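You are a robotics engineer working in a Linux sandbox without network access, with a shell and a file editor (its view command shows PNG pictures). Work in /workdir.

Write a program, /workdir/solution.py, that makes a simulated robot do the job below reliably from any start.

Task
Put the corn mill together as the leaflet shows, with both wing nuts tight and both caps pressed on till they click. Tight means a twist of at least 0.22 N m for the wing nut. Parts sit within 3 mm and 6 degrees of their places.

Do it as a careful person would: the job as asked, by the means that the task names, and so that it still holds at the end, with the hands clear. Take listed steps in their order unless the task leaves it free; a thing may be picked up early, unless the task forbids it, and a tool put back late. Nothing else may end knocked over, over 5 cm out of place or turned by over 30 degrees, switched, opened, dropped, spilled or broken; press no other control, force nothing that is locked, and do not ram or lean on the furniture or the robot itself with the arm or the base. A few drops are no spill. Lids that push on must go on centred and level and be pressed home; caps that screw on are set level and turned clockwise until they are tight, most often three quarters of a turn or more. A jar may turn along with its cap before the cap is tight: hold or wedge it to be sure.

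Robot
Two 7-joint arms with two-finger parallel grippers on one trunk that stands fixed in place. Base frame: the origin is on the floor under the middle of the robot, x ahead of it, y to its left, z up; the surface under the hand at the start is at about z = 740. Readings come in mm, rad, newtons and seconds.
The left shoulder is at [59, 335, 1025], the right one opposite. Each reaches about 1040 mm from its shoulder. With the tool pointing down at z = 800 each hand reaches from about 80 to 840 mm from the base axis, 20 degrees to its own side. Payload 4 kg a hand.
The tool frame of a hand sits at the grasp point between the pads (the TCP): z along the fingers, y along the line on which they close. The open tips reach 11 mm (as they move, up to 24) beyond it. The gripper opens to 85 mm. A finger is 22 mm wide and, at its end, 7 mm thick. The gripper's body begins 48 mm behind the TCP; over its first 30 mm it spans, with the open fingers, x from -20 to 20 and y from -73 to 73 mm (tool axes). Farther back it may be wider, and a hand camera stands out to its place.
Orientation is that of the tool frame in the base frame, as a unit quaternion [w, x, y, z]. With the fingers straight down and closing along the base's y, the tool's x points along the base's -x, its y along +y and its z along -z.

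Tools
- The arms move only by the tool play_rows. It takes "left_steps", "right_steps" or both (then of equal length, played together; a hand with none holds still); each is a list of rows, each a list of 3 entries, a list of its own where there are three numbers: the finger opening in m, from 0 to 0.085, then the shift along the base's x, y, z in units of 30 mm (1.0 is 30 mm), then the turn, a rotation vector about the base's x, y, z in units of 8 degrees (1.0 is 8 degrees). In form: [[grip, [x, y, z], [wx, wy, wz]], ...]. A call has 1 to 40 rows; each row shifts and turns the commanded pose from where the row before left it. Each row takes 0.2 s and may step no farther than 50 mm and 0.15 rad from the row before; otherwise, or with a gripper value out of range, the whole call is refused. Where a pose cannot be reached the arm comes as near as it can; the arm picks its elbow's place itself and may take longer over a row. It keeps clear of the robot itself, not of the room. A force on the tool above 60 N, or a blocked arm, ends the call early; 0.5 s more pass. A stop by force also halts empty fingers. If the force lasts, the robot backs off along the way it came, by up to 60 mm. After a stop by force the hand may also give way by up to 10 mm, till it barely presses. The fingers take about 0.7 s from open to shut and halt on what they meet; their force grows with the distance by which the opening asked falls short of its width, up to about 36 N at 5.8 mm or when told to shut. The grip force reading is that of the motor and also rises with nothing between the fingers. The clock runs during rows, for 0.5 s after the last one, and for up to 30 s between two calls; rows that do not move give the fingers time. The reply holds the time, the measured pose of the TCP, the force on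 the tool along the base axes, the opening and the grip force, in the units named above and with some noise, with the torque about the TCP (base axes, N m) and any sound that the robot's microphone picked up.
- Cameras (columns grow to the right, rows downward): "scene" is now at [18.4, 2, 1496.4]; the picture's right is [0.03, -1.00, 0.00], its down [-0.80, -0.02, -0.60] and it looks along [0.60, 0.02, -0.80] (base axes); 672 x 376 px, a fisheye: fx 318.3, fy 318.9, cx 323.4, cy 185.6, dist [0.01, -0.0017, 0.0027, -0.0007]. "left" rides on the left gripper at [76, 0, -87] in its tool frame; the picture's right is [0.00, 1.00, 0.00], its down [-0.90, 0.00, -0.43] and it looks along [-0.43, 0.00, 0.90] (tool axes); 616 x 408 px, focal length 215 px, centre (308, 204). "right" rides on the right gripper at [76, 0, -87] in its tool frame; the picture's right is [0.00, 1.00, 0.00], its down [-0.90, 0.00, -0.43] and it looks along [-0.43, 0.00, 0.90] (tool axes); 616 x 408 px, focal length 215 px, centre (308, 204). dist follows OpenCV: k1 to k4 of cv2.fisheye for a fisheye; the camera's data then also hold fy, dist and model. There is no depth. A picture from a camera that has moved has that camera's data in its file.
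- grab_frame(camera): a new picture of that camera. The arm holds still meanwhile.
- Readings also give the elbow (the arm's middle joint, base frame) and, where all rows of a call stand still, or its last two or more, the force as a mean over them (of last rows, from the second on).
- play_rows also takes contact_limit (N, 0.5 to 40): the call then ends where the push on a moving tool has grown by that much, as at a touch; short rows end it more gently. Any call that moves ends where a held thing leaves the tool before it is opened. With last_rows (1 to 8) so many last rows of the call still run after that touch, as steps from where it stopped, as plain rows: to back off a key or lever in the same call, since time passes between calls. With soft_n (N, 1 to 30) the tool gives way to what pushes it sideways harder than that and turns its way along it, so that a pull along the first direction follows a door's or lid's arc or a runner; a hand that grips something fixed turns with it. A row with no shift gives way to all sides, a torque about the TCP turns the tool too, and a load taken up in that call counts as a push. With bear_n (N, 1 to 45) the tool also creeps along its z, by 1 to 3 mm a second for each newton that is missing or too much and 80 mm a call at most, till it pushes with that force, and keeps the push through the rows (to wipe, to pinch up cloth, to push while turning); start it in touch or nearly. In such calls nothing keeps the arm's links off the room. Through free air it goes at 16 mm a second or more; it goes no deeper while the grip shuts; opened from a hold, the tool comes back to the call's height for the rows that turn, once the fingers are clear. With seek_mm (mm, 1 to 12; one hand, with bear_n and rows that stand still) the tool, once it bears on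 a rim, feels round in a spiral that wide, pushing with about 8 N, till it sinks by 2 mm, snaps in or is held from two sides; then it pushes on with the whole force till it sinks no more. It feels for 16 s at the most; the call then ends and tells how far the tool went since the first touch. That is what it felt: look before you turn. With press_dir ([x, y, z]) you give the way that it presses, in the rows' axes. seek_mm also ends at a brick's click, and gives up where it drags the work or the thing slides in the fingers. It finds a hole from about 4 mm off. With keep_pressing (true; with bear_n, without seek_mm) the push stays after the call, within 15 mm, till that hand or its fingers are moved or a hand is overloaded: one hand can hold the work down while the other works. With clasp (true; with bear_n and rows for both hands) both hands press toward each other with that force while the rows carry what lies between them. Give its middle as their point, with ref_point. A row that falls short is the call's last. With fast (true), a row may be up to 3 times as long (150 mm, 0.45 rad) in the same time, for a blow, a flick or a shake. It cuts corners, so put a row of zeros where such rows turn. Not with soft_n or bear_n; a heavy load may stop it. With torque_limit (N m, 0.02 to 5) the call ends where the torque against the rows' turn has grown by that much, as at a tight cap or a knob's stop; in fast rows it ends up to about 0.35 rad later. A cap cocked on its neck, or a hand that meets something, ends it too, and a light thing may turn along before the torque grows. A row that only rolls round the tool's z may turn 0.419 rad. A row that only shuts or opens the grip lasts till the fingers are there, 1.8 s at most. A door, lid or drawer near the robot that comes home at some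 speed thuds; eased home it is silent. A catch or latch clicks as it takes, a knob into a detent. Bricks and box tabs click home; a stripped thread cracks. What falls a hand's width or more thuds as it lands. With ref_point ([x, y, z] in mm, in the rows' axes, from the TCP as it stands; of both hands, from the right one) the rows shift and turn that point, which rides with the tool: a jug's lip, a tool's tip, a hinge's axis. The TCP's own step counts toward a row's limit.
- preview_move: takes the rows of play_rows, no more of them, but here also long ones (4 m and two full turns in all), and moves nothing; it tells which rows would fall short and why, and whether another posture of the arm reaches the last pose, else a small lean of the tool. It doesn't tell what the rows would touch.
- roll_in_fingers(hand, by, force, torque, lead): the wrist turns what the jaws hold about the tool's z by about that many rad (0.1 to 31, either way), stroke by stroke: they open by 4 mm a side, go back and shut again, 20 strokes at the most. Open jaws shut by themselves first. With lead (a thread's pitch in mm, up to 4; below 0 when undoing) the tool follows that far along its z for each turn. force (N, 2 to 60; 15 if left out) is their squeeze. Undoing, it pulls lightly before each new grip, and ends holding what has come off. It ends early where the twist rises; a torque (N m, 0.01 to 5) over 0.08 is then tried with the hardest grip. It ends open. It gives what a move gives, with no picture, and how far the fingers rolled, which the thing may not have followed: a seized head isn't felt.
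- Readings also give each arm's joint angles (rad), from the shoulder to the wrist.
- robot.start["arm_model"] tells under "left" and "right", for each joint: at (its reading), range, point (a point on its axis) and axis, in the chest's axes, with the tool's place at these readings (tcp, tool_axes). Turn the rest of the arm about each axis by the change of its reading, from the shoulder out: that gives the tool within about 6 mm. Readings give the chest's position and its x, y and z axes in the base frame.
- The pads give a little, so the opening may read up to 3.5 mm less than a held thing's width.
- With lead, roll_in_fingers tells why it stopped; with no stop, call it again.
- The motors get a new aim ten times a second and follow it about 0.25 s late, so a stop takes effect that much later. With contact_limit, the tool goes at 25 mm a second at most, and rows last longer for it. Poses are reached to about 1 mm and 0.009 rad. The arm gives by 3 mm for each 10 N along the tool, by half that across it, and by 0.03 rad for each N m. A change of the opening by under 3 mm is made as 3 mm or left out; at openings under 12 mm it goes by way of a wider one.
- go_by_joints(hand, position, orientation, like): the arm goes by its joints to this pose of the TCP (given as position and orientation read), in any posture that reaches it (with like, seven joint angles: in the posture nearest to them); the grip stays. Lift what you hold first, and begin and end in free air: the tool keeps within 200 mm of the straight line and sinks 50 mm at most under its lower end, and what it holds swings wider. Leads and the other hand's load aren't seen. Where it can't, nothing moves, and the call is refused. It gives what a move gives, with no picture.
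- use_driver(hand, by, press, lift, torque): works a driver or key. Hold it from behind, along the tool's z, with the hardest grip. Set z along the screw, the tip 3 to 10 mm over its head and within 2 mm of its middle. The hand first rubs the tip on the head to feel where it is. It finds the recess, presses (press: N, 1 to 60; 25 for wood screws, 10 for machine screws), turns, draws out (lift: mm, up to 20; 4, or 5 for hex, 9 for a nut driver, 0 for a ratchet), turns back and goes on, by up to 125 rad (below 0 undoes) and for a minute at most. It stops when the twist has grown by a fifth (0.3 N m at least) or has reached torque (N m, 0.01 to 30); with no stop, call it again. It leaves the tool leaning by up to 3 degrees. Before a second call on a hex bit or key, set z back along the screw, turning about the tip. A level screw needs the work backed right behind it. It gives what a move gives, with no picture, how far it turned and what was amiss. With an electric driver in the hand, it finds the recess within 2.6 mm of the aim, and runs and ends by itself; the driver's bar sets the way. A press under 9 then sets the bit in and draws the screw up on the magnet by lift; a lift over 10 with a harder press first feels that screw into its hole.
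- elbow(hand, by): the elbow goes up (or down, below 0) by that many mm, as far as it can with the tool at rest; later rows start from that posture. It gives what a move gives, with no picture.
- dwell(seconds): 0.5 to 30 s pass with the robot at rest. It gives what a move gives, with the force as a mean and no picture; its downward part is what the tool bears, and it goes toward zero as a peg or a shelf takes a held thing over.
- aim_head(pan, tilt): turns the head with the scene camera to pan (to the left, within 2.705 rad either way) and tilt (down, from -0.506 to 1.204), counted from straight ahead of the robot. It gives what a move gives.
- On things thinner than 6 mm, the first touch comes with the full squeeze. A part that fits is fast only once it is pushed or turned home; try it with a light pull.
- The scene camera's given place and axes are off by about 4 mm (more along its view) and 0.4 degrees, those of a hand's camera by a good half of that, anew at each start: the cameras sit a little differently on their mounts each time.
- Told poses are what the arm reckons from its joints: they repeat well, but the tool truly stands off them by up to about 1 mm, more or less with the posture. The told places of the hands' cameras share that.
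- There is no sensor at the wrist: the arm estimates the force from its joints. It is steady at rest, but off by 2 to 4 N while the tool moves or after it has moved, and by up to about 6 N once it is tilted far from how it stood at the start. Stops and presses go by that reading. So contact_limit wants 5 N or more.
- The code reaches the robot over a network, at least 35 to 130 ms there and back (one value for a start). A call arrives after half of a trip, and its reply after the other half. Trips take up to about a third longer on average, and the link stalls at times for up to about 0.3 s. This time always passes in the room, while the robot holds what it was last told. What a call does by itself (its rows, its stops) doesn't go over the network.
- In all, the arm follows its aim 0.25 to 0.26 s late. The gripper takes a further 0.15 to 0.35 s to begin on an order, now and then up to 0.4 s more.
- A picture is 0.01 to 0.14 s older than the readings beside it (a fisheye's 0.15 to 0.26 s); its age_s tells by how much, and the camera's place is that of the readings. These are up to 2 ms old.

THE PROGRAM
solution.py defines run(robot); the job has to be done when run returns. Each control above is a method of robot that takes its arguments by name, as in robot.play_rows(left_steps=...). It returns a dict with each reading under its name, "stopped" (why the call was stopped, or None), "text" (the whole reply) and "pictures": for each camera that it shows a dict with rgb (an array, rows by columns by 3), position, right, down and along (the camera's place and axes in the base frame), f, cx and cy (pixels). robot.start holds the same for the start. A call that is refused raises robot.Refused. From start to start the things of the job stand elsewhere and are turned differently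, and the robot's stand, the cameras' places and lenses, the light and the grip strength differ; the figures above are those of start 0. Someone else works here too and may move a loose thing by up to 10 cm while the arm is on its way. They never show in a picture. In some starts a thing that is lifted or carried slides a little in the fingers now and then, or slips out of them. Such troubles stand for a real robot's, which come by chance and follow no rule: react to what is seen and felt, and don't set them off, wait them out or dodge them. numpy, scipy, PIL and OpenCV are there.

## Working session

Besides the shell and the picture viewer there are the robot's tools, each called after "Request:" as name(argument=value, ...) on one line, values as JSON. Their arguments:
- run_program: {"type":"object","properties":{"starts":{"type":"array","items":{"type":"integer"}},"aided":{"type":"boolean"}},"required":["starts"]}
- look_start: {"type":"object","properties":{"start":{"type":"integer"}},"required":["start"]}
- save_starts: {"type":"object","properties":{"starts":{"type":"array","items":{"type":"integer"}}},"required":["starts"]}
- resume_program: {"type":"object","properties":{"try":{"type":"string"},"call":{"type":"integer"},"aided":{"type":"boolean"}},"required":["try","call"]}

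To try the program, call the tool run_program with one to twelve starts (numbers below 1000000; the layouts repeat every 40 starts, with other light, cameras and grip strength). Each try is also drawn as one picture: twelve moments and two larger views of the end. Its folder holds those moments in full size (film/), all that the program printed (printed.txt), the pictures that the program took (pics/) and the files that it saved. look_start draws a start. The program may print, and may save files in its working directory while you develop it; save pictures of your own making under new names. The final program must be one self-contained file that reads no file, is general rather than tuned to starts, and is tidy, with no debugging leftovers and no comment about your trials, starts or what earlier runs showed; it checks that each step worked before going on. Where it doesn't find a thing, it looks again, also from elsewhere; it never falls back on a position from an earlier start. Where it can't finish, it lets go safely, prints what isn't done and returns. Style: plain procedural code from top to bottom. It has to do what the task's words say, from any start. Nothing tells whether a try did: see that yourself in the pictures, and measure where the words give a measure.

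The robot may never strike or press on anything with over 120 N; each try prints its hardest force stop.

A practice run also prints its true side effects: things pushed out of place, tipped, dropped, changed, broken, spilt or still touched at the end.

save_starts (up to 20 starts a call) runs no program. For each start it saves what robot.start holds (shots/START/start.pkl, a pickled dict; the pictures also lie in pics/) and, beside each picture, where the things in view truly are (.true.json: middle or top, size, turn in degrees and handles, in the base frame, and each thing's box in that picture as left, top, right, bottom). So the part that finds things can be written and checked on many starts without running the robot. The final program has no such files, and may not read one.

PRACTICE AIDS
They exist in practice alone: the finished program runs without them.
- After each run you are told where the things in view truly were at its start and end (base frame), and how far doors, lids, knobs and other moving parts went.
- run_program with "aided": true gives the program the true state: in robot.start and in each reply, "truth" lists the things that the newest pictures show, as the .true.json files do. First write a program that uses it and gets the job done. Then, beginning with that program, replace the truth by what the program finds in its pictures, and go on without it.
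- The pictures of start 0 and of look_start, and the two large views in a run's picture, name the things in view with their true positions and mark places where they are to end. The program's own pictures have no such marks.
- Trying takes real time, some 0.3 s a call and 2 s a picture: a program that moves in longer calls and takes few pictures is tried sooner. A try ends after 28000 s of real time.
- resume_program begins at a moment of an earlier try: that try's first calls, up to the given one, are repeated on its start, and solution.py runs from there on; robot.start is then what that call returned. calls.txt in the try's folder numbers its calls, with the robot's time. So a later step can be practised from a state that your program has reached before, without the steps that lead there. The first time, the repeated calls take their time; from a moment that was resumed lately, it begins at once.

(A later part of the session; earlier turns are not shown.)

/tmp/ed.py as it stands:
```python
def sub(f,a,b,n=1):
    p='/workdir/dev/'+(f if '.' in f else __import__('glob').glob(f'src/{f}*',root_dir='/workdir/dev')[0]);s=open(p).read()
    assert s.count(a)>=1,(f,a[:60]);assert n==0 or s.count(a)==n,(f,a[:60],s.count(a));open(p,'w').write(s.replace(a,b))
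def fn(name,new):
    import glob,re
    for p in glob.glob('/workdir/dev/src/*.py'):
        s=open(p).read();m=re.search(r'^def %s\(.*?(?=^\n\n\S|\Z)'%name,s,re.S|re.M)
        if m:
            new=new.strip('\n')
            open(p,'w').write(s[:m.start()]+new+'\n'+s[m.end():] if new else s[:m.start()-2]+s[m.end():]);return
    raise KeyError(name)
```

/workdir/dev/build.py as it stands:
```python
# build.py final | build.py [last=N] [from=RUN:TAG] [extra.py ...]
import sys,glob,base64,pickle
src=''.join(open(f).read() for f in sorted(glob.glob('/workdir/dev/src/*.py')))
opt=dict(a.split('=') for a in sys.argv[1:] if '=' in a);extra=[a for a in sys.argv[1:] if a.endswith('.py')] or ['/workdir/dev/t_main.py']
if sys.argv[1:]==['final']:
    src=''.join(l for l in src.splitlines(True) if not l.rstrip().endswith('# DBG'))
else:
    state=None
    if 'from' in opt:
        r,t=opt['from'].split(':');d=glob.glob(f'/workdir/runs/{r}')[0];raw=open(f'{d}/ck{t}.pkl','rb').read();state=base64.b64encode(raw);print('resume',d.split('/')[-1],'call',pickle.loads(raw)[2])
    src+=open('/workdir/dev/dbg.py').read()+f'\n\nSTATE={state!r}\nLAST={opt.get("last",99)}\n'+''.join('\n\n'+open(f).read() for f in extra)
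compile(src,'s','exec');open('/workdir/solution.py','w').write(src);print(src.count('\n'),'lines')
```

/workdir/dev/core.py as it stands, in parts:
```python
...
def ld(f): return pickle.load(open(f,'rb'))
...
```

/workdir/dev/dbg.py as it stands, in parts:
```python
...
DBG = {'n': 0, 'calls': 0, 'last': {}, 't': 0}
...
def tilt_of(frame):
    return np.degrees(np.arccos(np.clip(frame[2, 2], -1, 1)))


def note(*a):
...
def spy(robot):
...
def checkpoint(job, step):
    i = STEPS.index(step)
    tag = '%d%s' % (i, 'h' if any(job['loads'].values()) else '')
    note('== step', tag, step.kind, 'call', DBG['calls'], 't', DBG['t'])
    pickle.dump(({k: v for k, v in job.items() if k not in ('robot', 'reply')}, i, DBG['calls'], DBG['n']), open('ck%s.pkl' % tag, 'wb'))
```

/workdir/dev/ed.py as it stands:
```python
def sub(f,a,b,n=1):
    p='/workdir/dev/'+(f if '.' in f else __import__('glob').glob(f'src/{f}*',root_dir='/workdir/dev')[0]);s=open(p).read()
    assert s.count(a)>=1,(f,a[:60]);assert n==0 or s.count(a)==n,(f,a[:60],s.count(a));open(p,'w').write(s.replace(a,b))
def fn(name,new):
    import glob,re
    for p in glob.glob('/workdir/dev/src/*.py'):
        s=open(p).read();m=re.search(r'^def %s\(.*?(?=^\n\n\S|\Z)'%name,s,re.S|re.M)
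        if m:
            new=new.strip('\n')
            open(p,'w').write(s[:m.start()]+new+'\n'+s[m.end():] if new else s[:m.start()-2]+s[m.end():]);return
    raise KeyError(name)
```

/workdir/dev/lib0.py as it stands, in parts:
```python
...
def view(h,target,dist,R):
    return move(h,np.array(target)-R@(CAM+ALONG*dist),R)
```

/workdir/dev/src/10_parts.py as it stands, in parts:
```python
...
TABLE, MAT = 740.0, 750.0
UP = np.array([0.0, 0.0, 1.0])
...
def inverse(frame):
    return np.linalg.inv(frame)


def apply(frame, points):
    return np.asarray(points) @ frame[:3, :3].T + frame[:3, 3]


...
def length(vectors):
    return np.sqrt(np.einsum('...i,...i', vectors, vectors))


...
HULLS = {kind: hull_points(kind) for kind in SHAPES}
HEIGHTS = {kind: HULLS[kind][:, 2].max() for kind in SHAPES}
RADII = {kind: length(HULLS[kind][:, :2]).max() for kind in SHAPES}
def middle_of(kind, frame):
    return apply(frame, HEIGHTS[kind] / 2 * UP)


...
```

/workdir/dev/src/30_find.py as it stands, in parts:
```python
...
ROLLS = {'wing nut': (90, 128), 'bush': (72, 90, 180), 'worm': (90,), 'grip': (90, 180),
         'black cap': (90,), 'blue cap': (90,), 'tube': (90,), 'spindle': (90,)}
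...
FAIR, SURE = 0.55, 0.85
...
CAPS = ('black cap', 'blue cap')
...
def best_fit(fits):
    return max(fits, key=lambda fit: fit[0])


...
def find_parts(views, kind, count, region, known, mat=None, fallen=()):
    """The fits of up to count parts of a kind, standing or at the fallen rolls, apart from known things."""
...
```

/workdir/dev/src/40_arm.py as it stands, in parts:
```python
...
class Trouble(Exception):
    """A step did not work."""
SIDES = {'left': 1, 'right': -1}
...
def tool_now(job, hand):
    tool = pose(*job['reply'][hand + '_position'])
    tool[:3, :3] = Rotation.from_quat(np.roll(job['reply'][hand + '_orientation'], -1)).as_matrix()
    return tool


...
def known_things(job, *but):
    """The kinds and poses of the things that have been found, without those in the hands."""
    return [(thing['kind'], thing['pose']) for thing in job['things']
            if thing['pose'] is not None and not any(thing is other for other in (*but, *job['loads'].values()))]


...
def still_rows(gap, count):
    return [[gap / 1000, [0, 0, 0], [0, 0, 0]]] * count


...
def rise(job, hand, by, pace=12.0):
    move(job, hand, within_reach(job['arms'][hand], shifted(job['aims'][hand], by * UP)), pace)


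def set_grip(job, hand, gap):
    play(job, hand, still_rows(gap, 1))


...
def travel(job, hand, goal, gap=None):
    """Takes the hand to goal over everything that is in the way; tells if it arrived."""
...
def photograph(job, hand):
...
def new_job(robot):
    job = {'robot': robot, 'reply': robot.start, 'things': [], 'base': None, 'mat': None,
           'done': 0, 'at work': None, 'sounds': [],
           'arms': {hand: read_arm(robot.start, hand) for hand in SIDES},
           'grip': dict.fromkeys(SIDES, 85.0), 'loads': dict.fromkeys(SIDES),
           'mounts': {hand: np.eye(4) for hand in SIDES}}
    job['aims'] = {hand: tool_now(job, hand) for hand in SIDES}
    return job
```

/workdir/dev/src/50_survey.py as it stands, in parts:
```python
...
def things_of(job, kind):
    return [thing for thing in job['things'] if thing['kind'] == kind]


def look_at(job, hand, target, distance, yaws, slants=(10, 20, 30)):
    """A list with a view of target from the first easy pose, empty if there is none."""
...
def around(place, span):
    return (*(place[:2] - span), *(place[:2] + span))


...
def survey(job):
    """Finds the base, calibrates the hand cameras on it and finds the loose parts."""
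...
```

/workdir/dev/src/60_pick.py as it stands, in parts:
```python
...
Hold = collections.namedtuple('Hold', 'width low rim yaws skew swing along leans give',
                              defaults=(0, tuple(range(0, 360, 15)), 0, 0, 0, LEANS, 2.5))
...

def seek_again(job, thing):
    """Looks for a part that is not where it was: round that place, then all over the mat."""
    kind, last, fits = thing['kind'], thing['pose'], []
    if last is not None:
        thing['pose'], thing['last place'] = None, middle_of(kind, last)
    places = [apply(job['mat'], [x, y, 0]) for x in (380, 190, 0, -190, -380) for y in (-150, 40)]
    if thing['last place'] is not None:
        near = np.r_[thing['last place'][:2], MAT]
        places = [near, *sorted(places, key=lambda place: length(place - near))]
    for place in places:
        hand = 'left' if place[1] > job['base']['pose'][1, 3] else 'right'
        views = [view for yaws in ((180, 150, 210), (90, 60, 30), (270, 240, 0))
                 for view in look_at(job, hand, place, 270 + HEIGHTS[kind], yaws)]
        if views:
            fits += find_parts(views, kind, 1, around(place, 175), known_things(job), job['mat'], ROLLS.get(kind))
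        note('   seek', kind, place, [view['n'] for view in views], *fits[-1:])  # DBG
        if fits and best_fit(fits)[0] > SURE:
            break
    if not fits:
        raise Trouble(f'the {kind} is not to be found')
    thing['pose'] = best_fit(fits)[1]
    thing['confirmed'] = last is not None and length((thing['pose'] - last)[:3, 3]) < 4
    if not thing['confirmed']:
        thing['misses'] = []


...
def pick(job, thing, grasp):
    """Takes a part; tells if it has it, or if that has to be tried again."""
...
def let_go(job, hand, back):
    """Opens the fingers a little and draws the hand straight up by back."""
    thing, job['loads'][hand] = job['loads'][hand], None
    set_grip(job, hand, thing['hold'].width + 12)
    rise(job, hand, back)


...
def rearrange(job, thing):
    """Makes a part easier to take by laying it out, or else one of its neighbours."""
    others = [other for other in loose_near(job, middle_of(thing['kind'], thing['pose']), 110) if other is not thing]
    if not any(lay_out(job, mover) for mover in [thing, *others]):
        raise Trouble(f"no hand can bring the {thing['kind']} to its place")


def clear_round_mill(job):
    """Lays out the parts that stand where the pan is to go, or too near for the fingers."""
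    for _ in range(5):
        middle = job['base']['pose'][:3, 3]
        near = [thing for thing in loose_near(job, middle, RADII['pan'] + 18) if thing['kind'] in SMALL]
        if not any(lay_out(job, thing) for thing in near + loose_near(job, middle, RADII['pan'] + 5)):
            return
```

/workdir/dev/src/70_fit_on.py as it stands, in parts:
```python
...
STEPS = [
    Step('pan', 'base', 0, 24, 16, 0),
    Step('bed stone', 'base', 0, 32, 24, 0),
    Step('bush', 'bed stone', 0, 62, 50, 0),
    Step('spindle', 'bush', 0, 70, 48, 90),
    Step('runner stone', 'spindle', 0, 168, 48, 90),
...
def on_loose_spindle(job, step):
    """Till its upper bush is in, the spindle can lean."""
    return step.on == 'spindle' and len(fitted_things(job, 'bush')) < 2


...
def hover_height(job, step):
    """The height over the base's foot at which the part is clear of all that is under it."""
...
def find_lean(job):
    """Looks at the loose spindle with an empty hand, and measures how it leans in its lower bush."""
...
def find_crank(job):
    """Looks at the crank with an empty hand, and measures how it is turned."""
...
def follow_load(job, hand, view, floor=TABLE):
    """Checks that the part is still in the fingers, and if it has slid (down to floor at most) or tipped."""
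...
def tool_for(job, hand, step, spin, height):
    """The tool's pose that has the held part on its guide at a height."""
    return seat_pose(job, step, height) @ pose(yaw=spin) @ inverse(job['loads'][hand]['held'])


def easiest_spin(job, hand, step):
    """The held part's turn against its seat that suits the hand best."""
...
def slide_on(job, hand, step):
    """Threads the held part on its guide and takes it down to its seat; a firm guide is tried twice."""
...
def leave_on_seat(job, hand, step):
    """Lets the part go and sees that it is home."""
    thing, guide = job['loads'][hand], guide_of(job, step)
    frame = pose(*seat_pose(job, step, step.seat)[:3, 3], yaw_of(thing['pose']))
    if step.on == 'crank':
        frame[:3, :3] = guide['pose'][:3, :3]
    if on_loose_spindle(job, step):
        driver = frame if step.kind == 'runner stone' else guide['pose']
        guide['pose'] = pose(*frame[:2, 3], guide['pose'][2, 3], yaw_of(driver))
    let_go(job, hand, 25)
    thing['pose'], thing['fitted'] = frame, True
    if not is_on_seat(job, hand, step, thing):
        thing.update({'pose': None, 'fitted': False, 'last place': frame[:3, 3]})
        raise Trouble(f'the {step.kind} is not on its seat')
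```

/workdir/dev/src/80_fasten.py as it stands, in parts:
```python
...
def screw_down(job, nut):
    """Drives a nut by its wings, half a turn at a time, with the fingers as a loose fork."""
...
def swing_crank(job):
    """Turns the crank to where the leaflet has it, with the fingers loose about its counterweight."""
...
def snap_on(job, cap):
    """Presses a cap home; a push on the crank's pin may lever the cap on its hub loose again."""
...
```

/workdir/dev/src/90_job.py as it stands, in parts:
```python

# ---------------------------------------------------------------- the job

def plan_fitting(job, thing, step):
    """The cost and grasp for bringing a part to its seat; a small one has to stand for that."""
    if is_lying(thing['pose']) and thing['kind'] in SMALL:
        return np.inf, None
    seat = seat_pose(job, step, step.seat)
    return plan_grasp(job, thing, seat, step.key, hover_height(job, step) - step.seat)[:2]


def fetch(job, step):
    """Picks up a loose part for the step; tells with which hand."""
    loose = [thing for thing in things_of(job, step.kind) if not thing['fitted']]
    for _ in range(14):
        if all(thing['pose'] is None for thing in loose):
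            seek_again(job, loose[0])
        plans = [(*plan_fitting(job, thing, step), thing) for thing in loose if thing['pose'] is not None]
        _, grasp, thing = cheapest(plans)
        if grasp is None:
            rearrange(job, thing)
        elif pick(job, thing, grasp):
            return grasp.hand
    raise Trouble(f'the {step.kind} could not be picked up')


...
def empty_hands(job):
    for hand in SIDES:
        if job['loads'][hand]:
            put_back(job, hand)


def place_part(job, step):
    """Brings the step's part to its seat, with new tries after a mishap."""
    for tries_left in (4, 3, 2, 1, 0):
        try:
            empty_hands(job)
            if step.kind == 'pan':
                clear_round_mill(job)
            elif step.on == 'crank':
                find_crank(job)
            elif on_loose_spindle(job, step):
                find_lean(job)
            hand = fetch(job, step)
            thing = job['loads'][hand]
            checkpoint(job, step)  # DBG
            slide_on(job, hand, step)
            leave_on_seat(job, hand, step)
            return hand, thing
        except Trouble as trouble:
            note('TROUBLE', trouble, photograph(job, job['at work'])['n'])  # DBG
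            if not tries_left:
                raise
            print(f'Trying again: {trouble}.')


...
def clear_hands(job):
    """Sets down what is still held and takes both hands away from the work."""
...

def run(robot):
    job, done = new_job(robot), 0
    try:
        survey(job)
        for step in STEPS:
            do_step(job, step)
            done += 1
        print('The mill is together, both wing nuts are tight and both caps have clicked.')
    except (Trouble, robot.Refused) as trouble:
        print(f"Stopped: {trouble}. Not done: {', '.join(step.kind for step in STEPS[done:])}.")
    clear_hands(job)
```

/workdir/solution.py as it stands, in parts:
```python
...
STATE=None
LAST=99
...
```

```bash
cd /workdir/dev; export OMP_NUM_THREADS=1; python3 - <<'EOF'
from core import *
for r,n,k in (('024_start10',114,'wing'),('024_start2',141,'bronze'),('024_start8',81,'steel')):
    for m in range(n,n-30,-1):
        T=[t for t in ld(f'/workdir/runs/{r}/v{m:03d}.pkl')['truth'] if t['name'].startswith(k)]
        if len(T)>=(2 if k!='steel' else 1):
            for t in T: print(m,t)
            break
EOF
grep -h -B3 -A1 "left the tool" ../runs/024*/log.txt | grep -E "left the tool|== step" | sed -E 's/F \[[^]]*\] Tz [-0-9.]+ //' | cut -c1-330
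```

```text
106 {'name': 'wing nut', 'centre': [646.0, -313.0, 748.0], 'size': [38.0, 17.0, 20.0], 'yaw': 80.0, 'tilt': 90, 'foot_top_z': [735.0, 761.0]}
106 {'name': 'wing nut', 'centre': [527.0, -310.0, 760.0], 'size': [38.0, 17.0, 20.0], 'yaw': -167.0, 'tilt': 0, 'foot_top_z': [750.0, 770.0]}
128 {'name': 'bronze bush', 'centre': [512.0, 188.0, 780.0], 'size': [22.0, 22.0, 20.0], 'yaw': 19.0, 'tilt': 85, 'foot_top_z': [766.0, 795.0]}
128 {'name': 'bronze bush', 'centre': [516.0, 125.0, 817.0], 'size': [22.0, 22.0, 20.0], 'yaw': -127.0, 'tilt': 41, 'foot_top_z': [801.0, 834.0]}
81 {'name': 'steel spindle', 'centre': [597.0, 159.0, 870.0], 'size': [12.0, 12.0, 144.0], 'yaw': -77.0, 'tilt': 7, 'foot_top_z': [797.0, 942.0]}
    #57 132.9 l  [603.6 509.8 824.1] yaw 63.9 gap 0 | stopped in row 6 (left hand): the held thing left the tool; the commanded pose is now the measured one
== step 0h pan call 43 t 108.9
    #44 110.7 l  [637.2 495.6 960.9] yaw 53.6 gap 0 | stopped in row 5 (left hand): the held thing left the tool; the commanded pose is now the measured one
    #330 658 r  [ 527. -311.9 802.2] yaw 102.7 gap 0 | stopped in row 3 (right hand): the held thing left the tool; the commanded pose is now the measured one
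== step 2h bush call 81 t 171.1
    #82 173.1 l  [517.4 127.9 886.5] yaw 119.2 gap 0 | stopped in row 8 (left hand): the held thing left the tool; the commanded pose is now the measured one
    #97 191.2 l cont=9 [517.9 126.7 855.1] yaw 124.8 gap 0 | stopped in row 1 (left hand): the held thing left the tool; the commanded pose is now the measured one
    #300 531.5 l  [ 391. -287.4 804.2] yaw 66.7 gap 0 | stopped in row 3 (left hand): the held thing left the tool; the commanded pose is now the measured one
```

```bash
cd /workdir/dev; export OMP_NUM_THREADS=1; cat > /tmp/e4.py <<'EOF'
import sys; sys.path.insert(0,'/workdir/dev')
from ed import *
sub('40',"'done': 0, 'at work': None,","'placed': [], 'done': 0, 'at work': None,")
fn('seek_again','''
def views_of(job, place, distance):
    """Views of a place from above and from three sides."""
    hands = sorted(SIDES, reverse=bool(place[1] < job['base']['pose'][1, 3]))
    views = []
    for hand, yaws in itertools.product(hands, ((180, 150, 210), (90, 60, 30), (270, 240, 0))):
        if hand == hands[0] or len(views) < 2:
            views += look_at(job, hand, place, distance, yaws) or look_at(job, hand, place, distance + 110, yaws)
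    return views


def seek_again(job, thing):
    """Looks for a part that is not where it was: round that place, then all over the mat."""
    kind, last, fits = thing['kind'], thing['pose'], []
    if last is not None:
        thing['pose'], thing['last place'] = None, middle_of(kind, last)
    places = [apply(job['mat'], [x, y, 0]) for x in (380, 190, 0, -190, -380) for y in (-150, 40)]
    if thing['last place'] is not None:
        near = np.r_[thing['last place'][:2], MAT]
        places = [near, *sorted(places, key=lambda place: length(place - near))]
    places = places[:DBG.get('places', 99)]  # DBG
    for place in places:
        views = views_of(job, place, 270 + HEIGHTS[kind])
        if views:
            fits += find_parts(views, kind, 1, around(place, 175), known_things(job), job['mat'], ROLLS.get(kind))
        note('   seek', kind, place, [view['n'] for view in views], *fits[-1:])  # DBG
        if fits and best_fit(fits)[0] > SURE:
            break
    if not fits:
        raise Trouble(f'the {kind} is not to be found')
    thing['pose'] = best_fit(fits)[1]
    thing['confirmed'] = last is not None and length((thing['pose'] - last)[:3, 3]) < 4
    if not thing['confirmed']:
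        thing['misses'] = []
''')
sub('70',"""        raise Trouble(f'the {step.kind} is not on its seat')
""","""        raise Trouble(f'the {step.kind} is not on its seat')
    job['placed'].append(thing)
""")
fn('place_part','''
def place_part(job, step):
    """Brings the step's part to its seat."""
    if step.kind == 'pan':
        clear_round_mill(job)
    elif step.on == 'crank':
        find_crank(job)
    elif on_loose_spindle(job, step):
        find_lean(job)
    hand = fetch(job, step)
    checkpoint(job, step)  # DBG
    if step.kind == CAPS[0]:
        job['sounds'] = []
    slide_on(job, hand, step)
    leave_on_seat(job, hand, step)
    rise(job, hand, max(hover_height(job, step) - step.seat - 25, 10), 25)
''')
fn('do_step','''
def do_step(job):
    """Does the next step, or what is left of it."""
    step = STEPS[job['done']]
    empty_hands(job)
    checkpoint(job, step)  # DBG
    if len(job['placed']) == job['done']:
        place_part(job, step)
    if step.kind == 'wing nut':
        screw_down(job, job['placed'][-1])
    elif step.kind in CAPS:
        snap_on(job, job['placed'][-1])
    if step.kind in ('crank', 'blue cap'):
        swing_crank(job)
    job['done'] += 1


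def assemble(job):
    """Goes through the steps, with new tries after a mishap."""
    mishaps = collections.Counter()
    while job['done'] < len(STEPS):
        try:
            do_step(job)
        except Trouble as trouble:
            note('TROUBLE', trouble, photograph(job, job['at work'])['n'])  # DBG
            mishaps[job['done']] += 1
            if mishaps[job['done']] > MOST_MISHAPS:
                raise
            print(f'Trying again: {trouble}.')
''')
fn('run','''
def run(robot):
    job = new_job(robot)
    try:
        survey(job)
        assemble(job)
        print('The mill is together, both wing nuts are tight and both caps have clicked.')
    except (Trouble, robot.Refused) as trouble:
        print(f"Stopped: {trouble}. Not done: {', '.join(step.kind for step in STEPS[job['done']:])}.")
    clear_hands(job)
''')
sub('90',"# ---------------------------------------------------------------- the job\n\n","# ---------------------------------------------------------------- the job\n\nMOST_MISHAPS = 5\n\n\n")
sub('90',"""        if all(thing['pose'] is None for thing in loose):
            seek_again(job, loose[0])
""","""        for thing in loose:
            unseen = all(other['pose'] is None for other in loose)
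            if thing['pose'] is None and (unseen or thing['last place'] is not None):
                seek_again(job, thing)
""")
sub('dbg.py',"""    i = STEPS.index(step)
    tag = '%d%s' % (i, 'h' if any(job['loads'].values()) else '')
""","""    i = job['done']
    tag = '%d%s' % (i, 'h' if any(job['loads'].values()) else '')
    DBG[tag] = DBG.get(tag, 0) + 1
""")
sub('dbg.py',"open('ck%s.pkl' % tag, 'wb'))","open('ck%s%s.pkl' % (tag, '_%d' % DBG[tag] if DBG[tag] > 1 else ''), 'wb'))")
EOF
python3 /tmp/e4.py; cat > t_main.py <<'EOF'
def restore(job):
    import base64
    if STATE:
        state, first, DBG['calls'], DBG['n'] = pickle.loads(base64.b64decode(STATE)); job.update(state)
        for t in job['things']:
            if 'hold' in t: t['hold'] = Hold(*t['hold'])
    else:
        survey(job)


def run(robot):
    import traceback
    robot = spy(robot); job = new_job(robot)
    try:
        restore(job)
        rest = STEPS[LAST + 1:]; del STEPS[LAST + 1:]
        assemble(job)
        if rest: checkpoint(job, rest[0])
        else:
            look_at(job, 'right', job['base']['pose'][:3, 3] + 170 * UP, 230, (180, 150), (55, 50, 45, 40))
            clear_hands(job)
            print('END')
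    except Exception:
        note(traceback.format_exc()); print(traceback.format_exc()[-100:])
EOF
cat > t_drop.py <<'EOF'
import time, traceback
DROP = {'at': None, 't0': None, 'cpu': 0, 'p': 0.5, 'thing': None}
plain_ask, plain_seek = ask, seek_again
TRUE_NAMES = {'pan': 'masa pan', 'bed stone': 'furrowed bed stone', 'bush': 'bronze bush', 'spindle': 'steel spindle', 'worm': 'feed worm', 'hopper': 'corn hopper', 'tube': 'spacer tube', 'bridge': 'bridge bar', 'crank': 'crank arm', 'grip': 'wooden crank grip', 'black cap': 'black spindle cap', 'blue cap': 'blue grip cap'}


class GiveUp(Exception):
    pass


def ask(job, control, **a):
    hand = 'left' if 'left_steps' in a else 'right'
    if control == 'play_rows' and job['loads'][hand] and DROP['at'] is not None:
        now = DBG['t'] + time.process_time() - DROP['cpu']
        DROP['t0'] = DROP['t0'] or now
        rows, k = a[hand + '_steps'], max(int((DROP['t0'] + DROP['at'] - now) / 0.2), 0)
        if k < len(rows):
            thing = job['loads'][hand]
            wide = min(thing['hold'].width + 14, 85) / 1000
            plain_ask(job, control, **{hand + '_steps': rows[:k] + [[wide, r[1], r[2]] for r in rows[k:k + 3]] + still_rows(wide * 1000, 2)})
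            note('DROP', thing['kind'], round(DROP['at'], 1), middle_of(thing['kind'], inverse(job['base']['pose']) @ tool_now(job, hand) @ thing['held']), 'view', DBG['n'])
            DROP.update(at=None, t0=None, thing=thing)
            job['reply']['stopped'] = 'the held thing left the tool'
            return job['reply']
    reply = plain_ask(job, control, **a)
    DROP['cpu'] = time.process_time()
    if control == 'grab_frame':
        DROP.setdefault('truth', []).extend(reply.get('truth') or [])
    return reply


def true_state(job, thing):
    kind = thing['kind']
    twins = [middle_of(kind, t['pose']) for t in things_of(job, kind) if t is not thing and t['pose'] is not None]
    for t in DROP.get('truth', [])[::-1]:
        if t['name'] == TRUE_NAMES.get(kind, kind) and all(length(np.array(t['centre']) - p) > 9 for p in twins):
            return t


def seek_again(job, thing):
    if thing is not DROP['thing']:
        return plain_seek(job, thing)
    kind = thing['kind']
    DROP.update(thing=None, truth=[]); DBG['places'] = 1
    try:
        plain_seek(job, thing)
    except Trouble:
        pass
    DBG['places'] = 99
    t = true_state(job, thing)
    if not t:
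        ask(job, 'grab_frame', camera='scene'); t = true_state(job, thing)
    if not t:
        note('RESULT', kind, 'unseen'); thing['pose'] = None
        raise GiveUp
    c = np.array(t['centre'])
    def good(): return thing['pose'] is not None and length(true_middle(kind, thing['pose']) - c) < 4 and abs(tilt_of(thing['pose']) - t['tilt']) < 12 + 180 * (kind in ('worm', 'tube', 'washer', 'bridge') and t['tilt'] > 168)
    first = good()
    if not first and c[2] > 700:
        thing['pose'], thing['last place'], DBG['places'] = None, c, 1
        try:
            plain_seek(job, thing)
        except Trouble:
            pass
        DBG['places'] = 99
    note('RESULT', kind, 'first' if first else 'second' if good() else 'MISSED', apply(inverse(job['base']['pose']), c).round(), 'tilt', t['tilt'], 'z', t['foot_top_z'], 'view', DBG['n'])
    if not good():
        thing['pose'] = None
        if c[2] > 700:
            note('   extra', [v['n'] for v in views_of(job, c, 170 + RADII[kind] + HEIGHTS[kind] / 2)])
        raise GiveUp


def true_middle(kind, frame):
    return apply(frame, (HULLS[kind].max(0) + HULLS[kind].min(0)) / 2)


def virtual_step(job, step):
    step = step._replace(on='base', x=step.x if step.on == 'base' else 0, seat=max(step.seat, 100), mouth=max(step.mouth, 100))
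    loose = [t for t in things_of(job, step.kind) if not t['fitted'] and t['pose'] is not None and not t.get('used')]
    if not loose:
        return
    thing = loose[0]; thing['used'] = True
    for _ in range(7):
        try:
            if thing['pose'] is None:
                seek_again(job, thing)
            _, grasp = plan_fitting(job, thing, step)
            if grasp is None:
                rearrange(job, thing)
            elif pick(job, thing, grasp):
                hand = grasp.hand
                travel(job, hand, tool_for(job, hand, step, easiest_spin(job, hand, step), hover_height(job, step)))
                if DROP['at'] is not None:
                    DROP['at'] = 0.01; set_grip(job, hand, 0.0)
                follow_load(job, hand, photograph(job, hand))
                t = true_state(job, thing)
                note('VIRTUAL OK', step.kind, t and (np.array(t['centre']) - true_middle(step.kind, thing['pose']), t['tilt']))
                return
        except Trouble as trouble:
            note('TROUBLE', trouble)
            if 'slipped' not in str(trouble):
                return


def run(robot):
    robot = spy(robot); job = new_job(robot)
    rng = np.random.default_rng(int(abs(sum(robot.start['left_position'])) * 10) + SEED)
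    survey(job)
    real = True
    for i, step in enumerate(STEPS):
        DROP.update(at=rng.uniform(0.5, 7) if rng.random() < (0.4 if real else 0.6) else None, t0=None)
        try:
            if real:
                for tries in range(4):
                    try:
                        do_step(job); break
                    except Trouble as trouble:
                        note('TROUBLE', trouble, photograph(job, job['at work'])['n'])
                        if tries and 'slipped' not in str(trouble): raise GiveUp
            elif DROP['at']:
                note('== step', i, step.kind, 'virtual call', DBG['calls'])
                virtual_step(job, step)
        except GiveUp:
            note('GIVE UP', i); real = False
        except Exception:
            note(traceback.format_exc()); real = False
        DROP['at'] = None
        try:
            empty_hands(job)
        except Exception:
            note(traceback.format_exc())
            for hand in SIDES:
                if job['loads'][hand]: let_go(job, hand, 50)
    print('END', real)
SEED = 1
EOF
python3 build.py t_drop.py
```

```text
2499 lines
```

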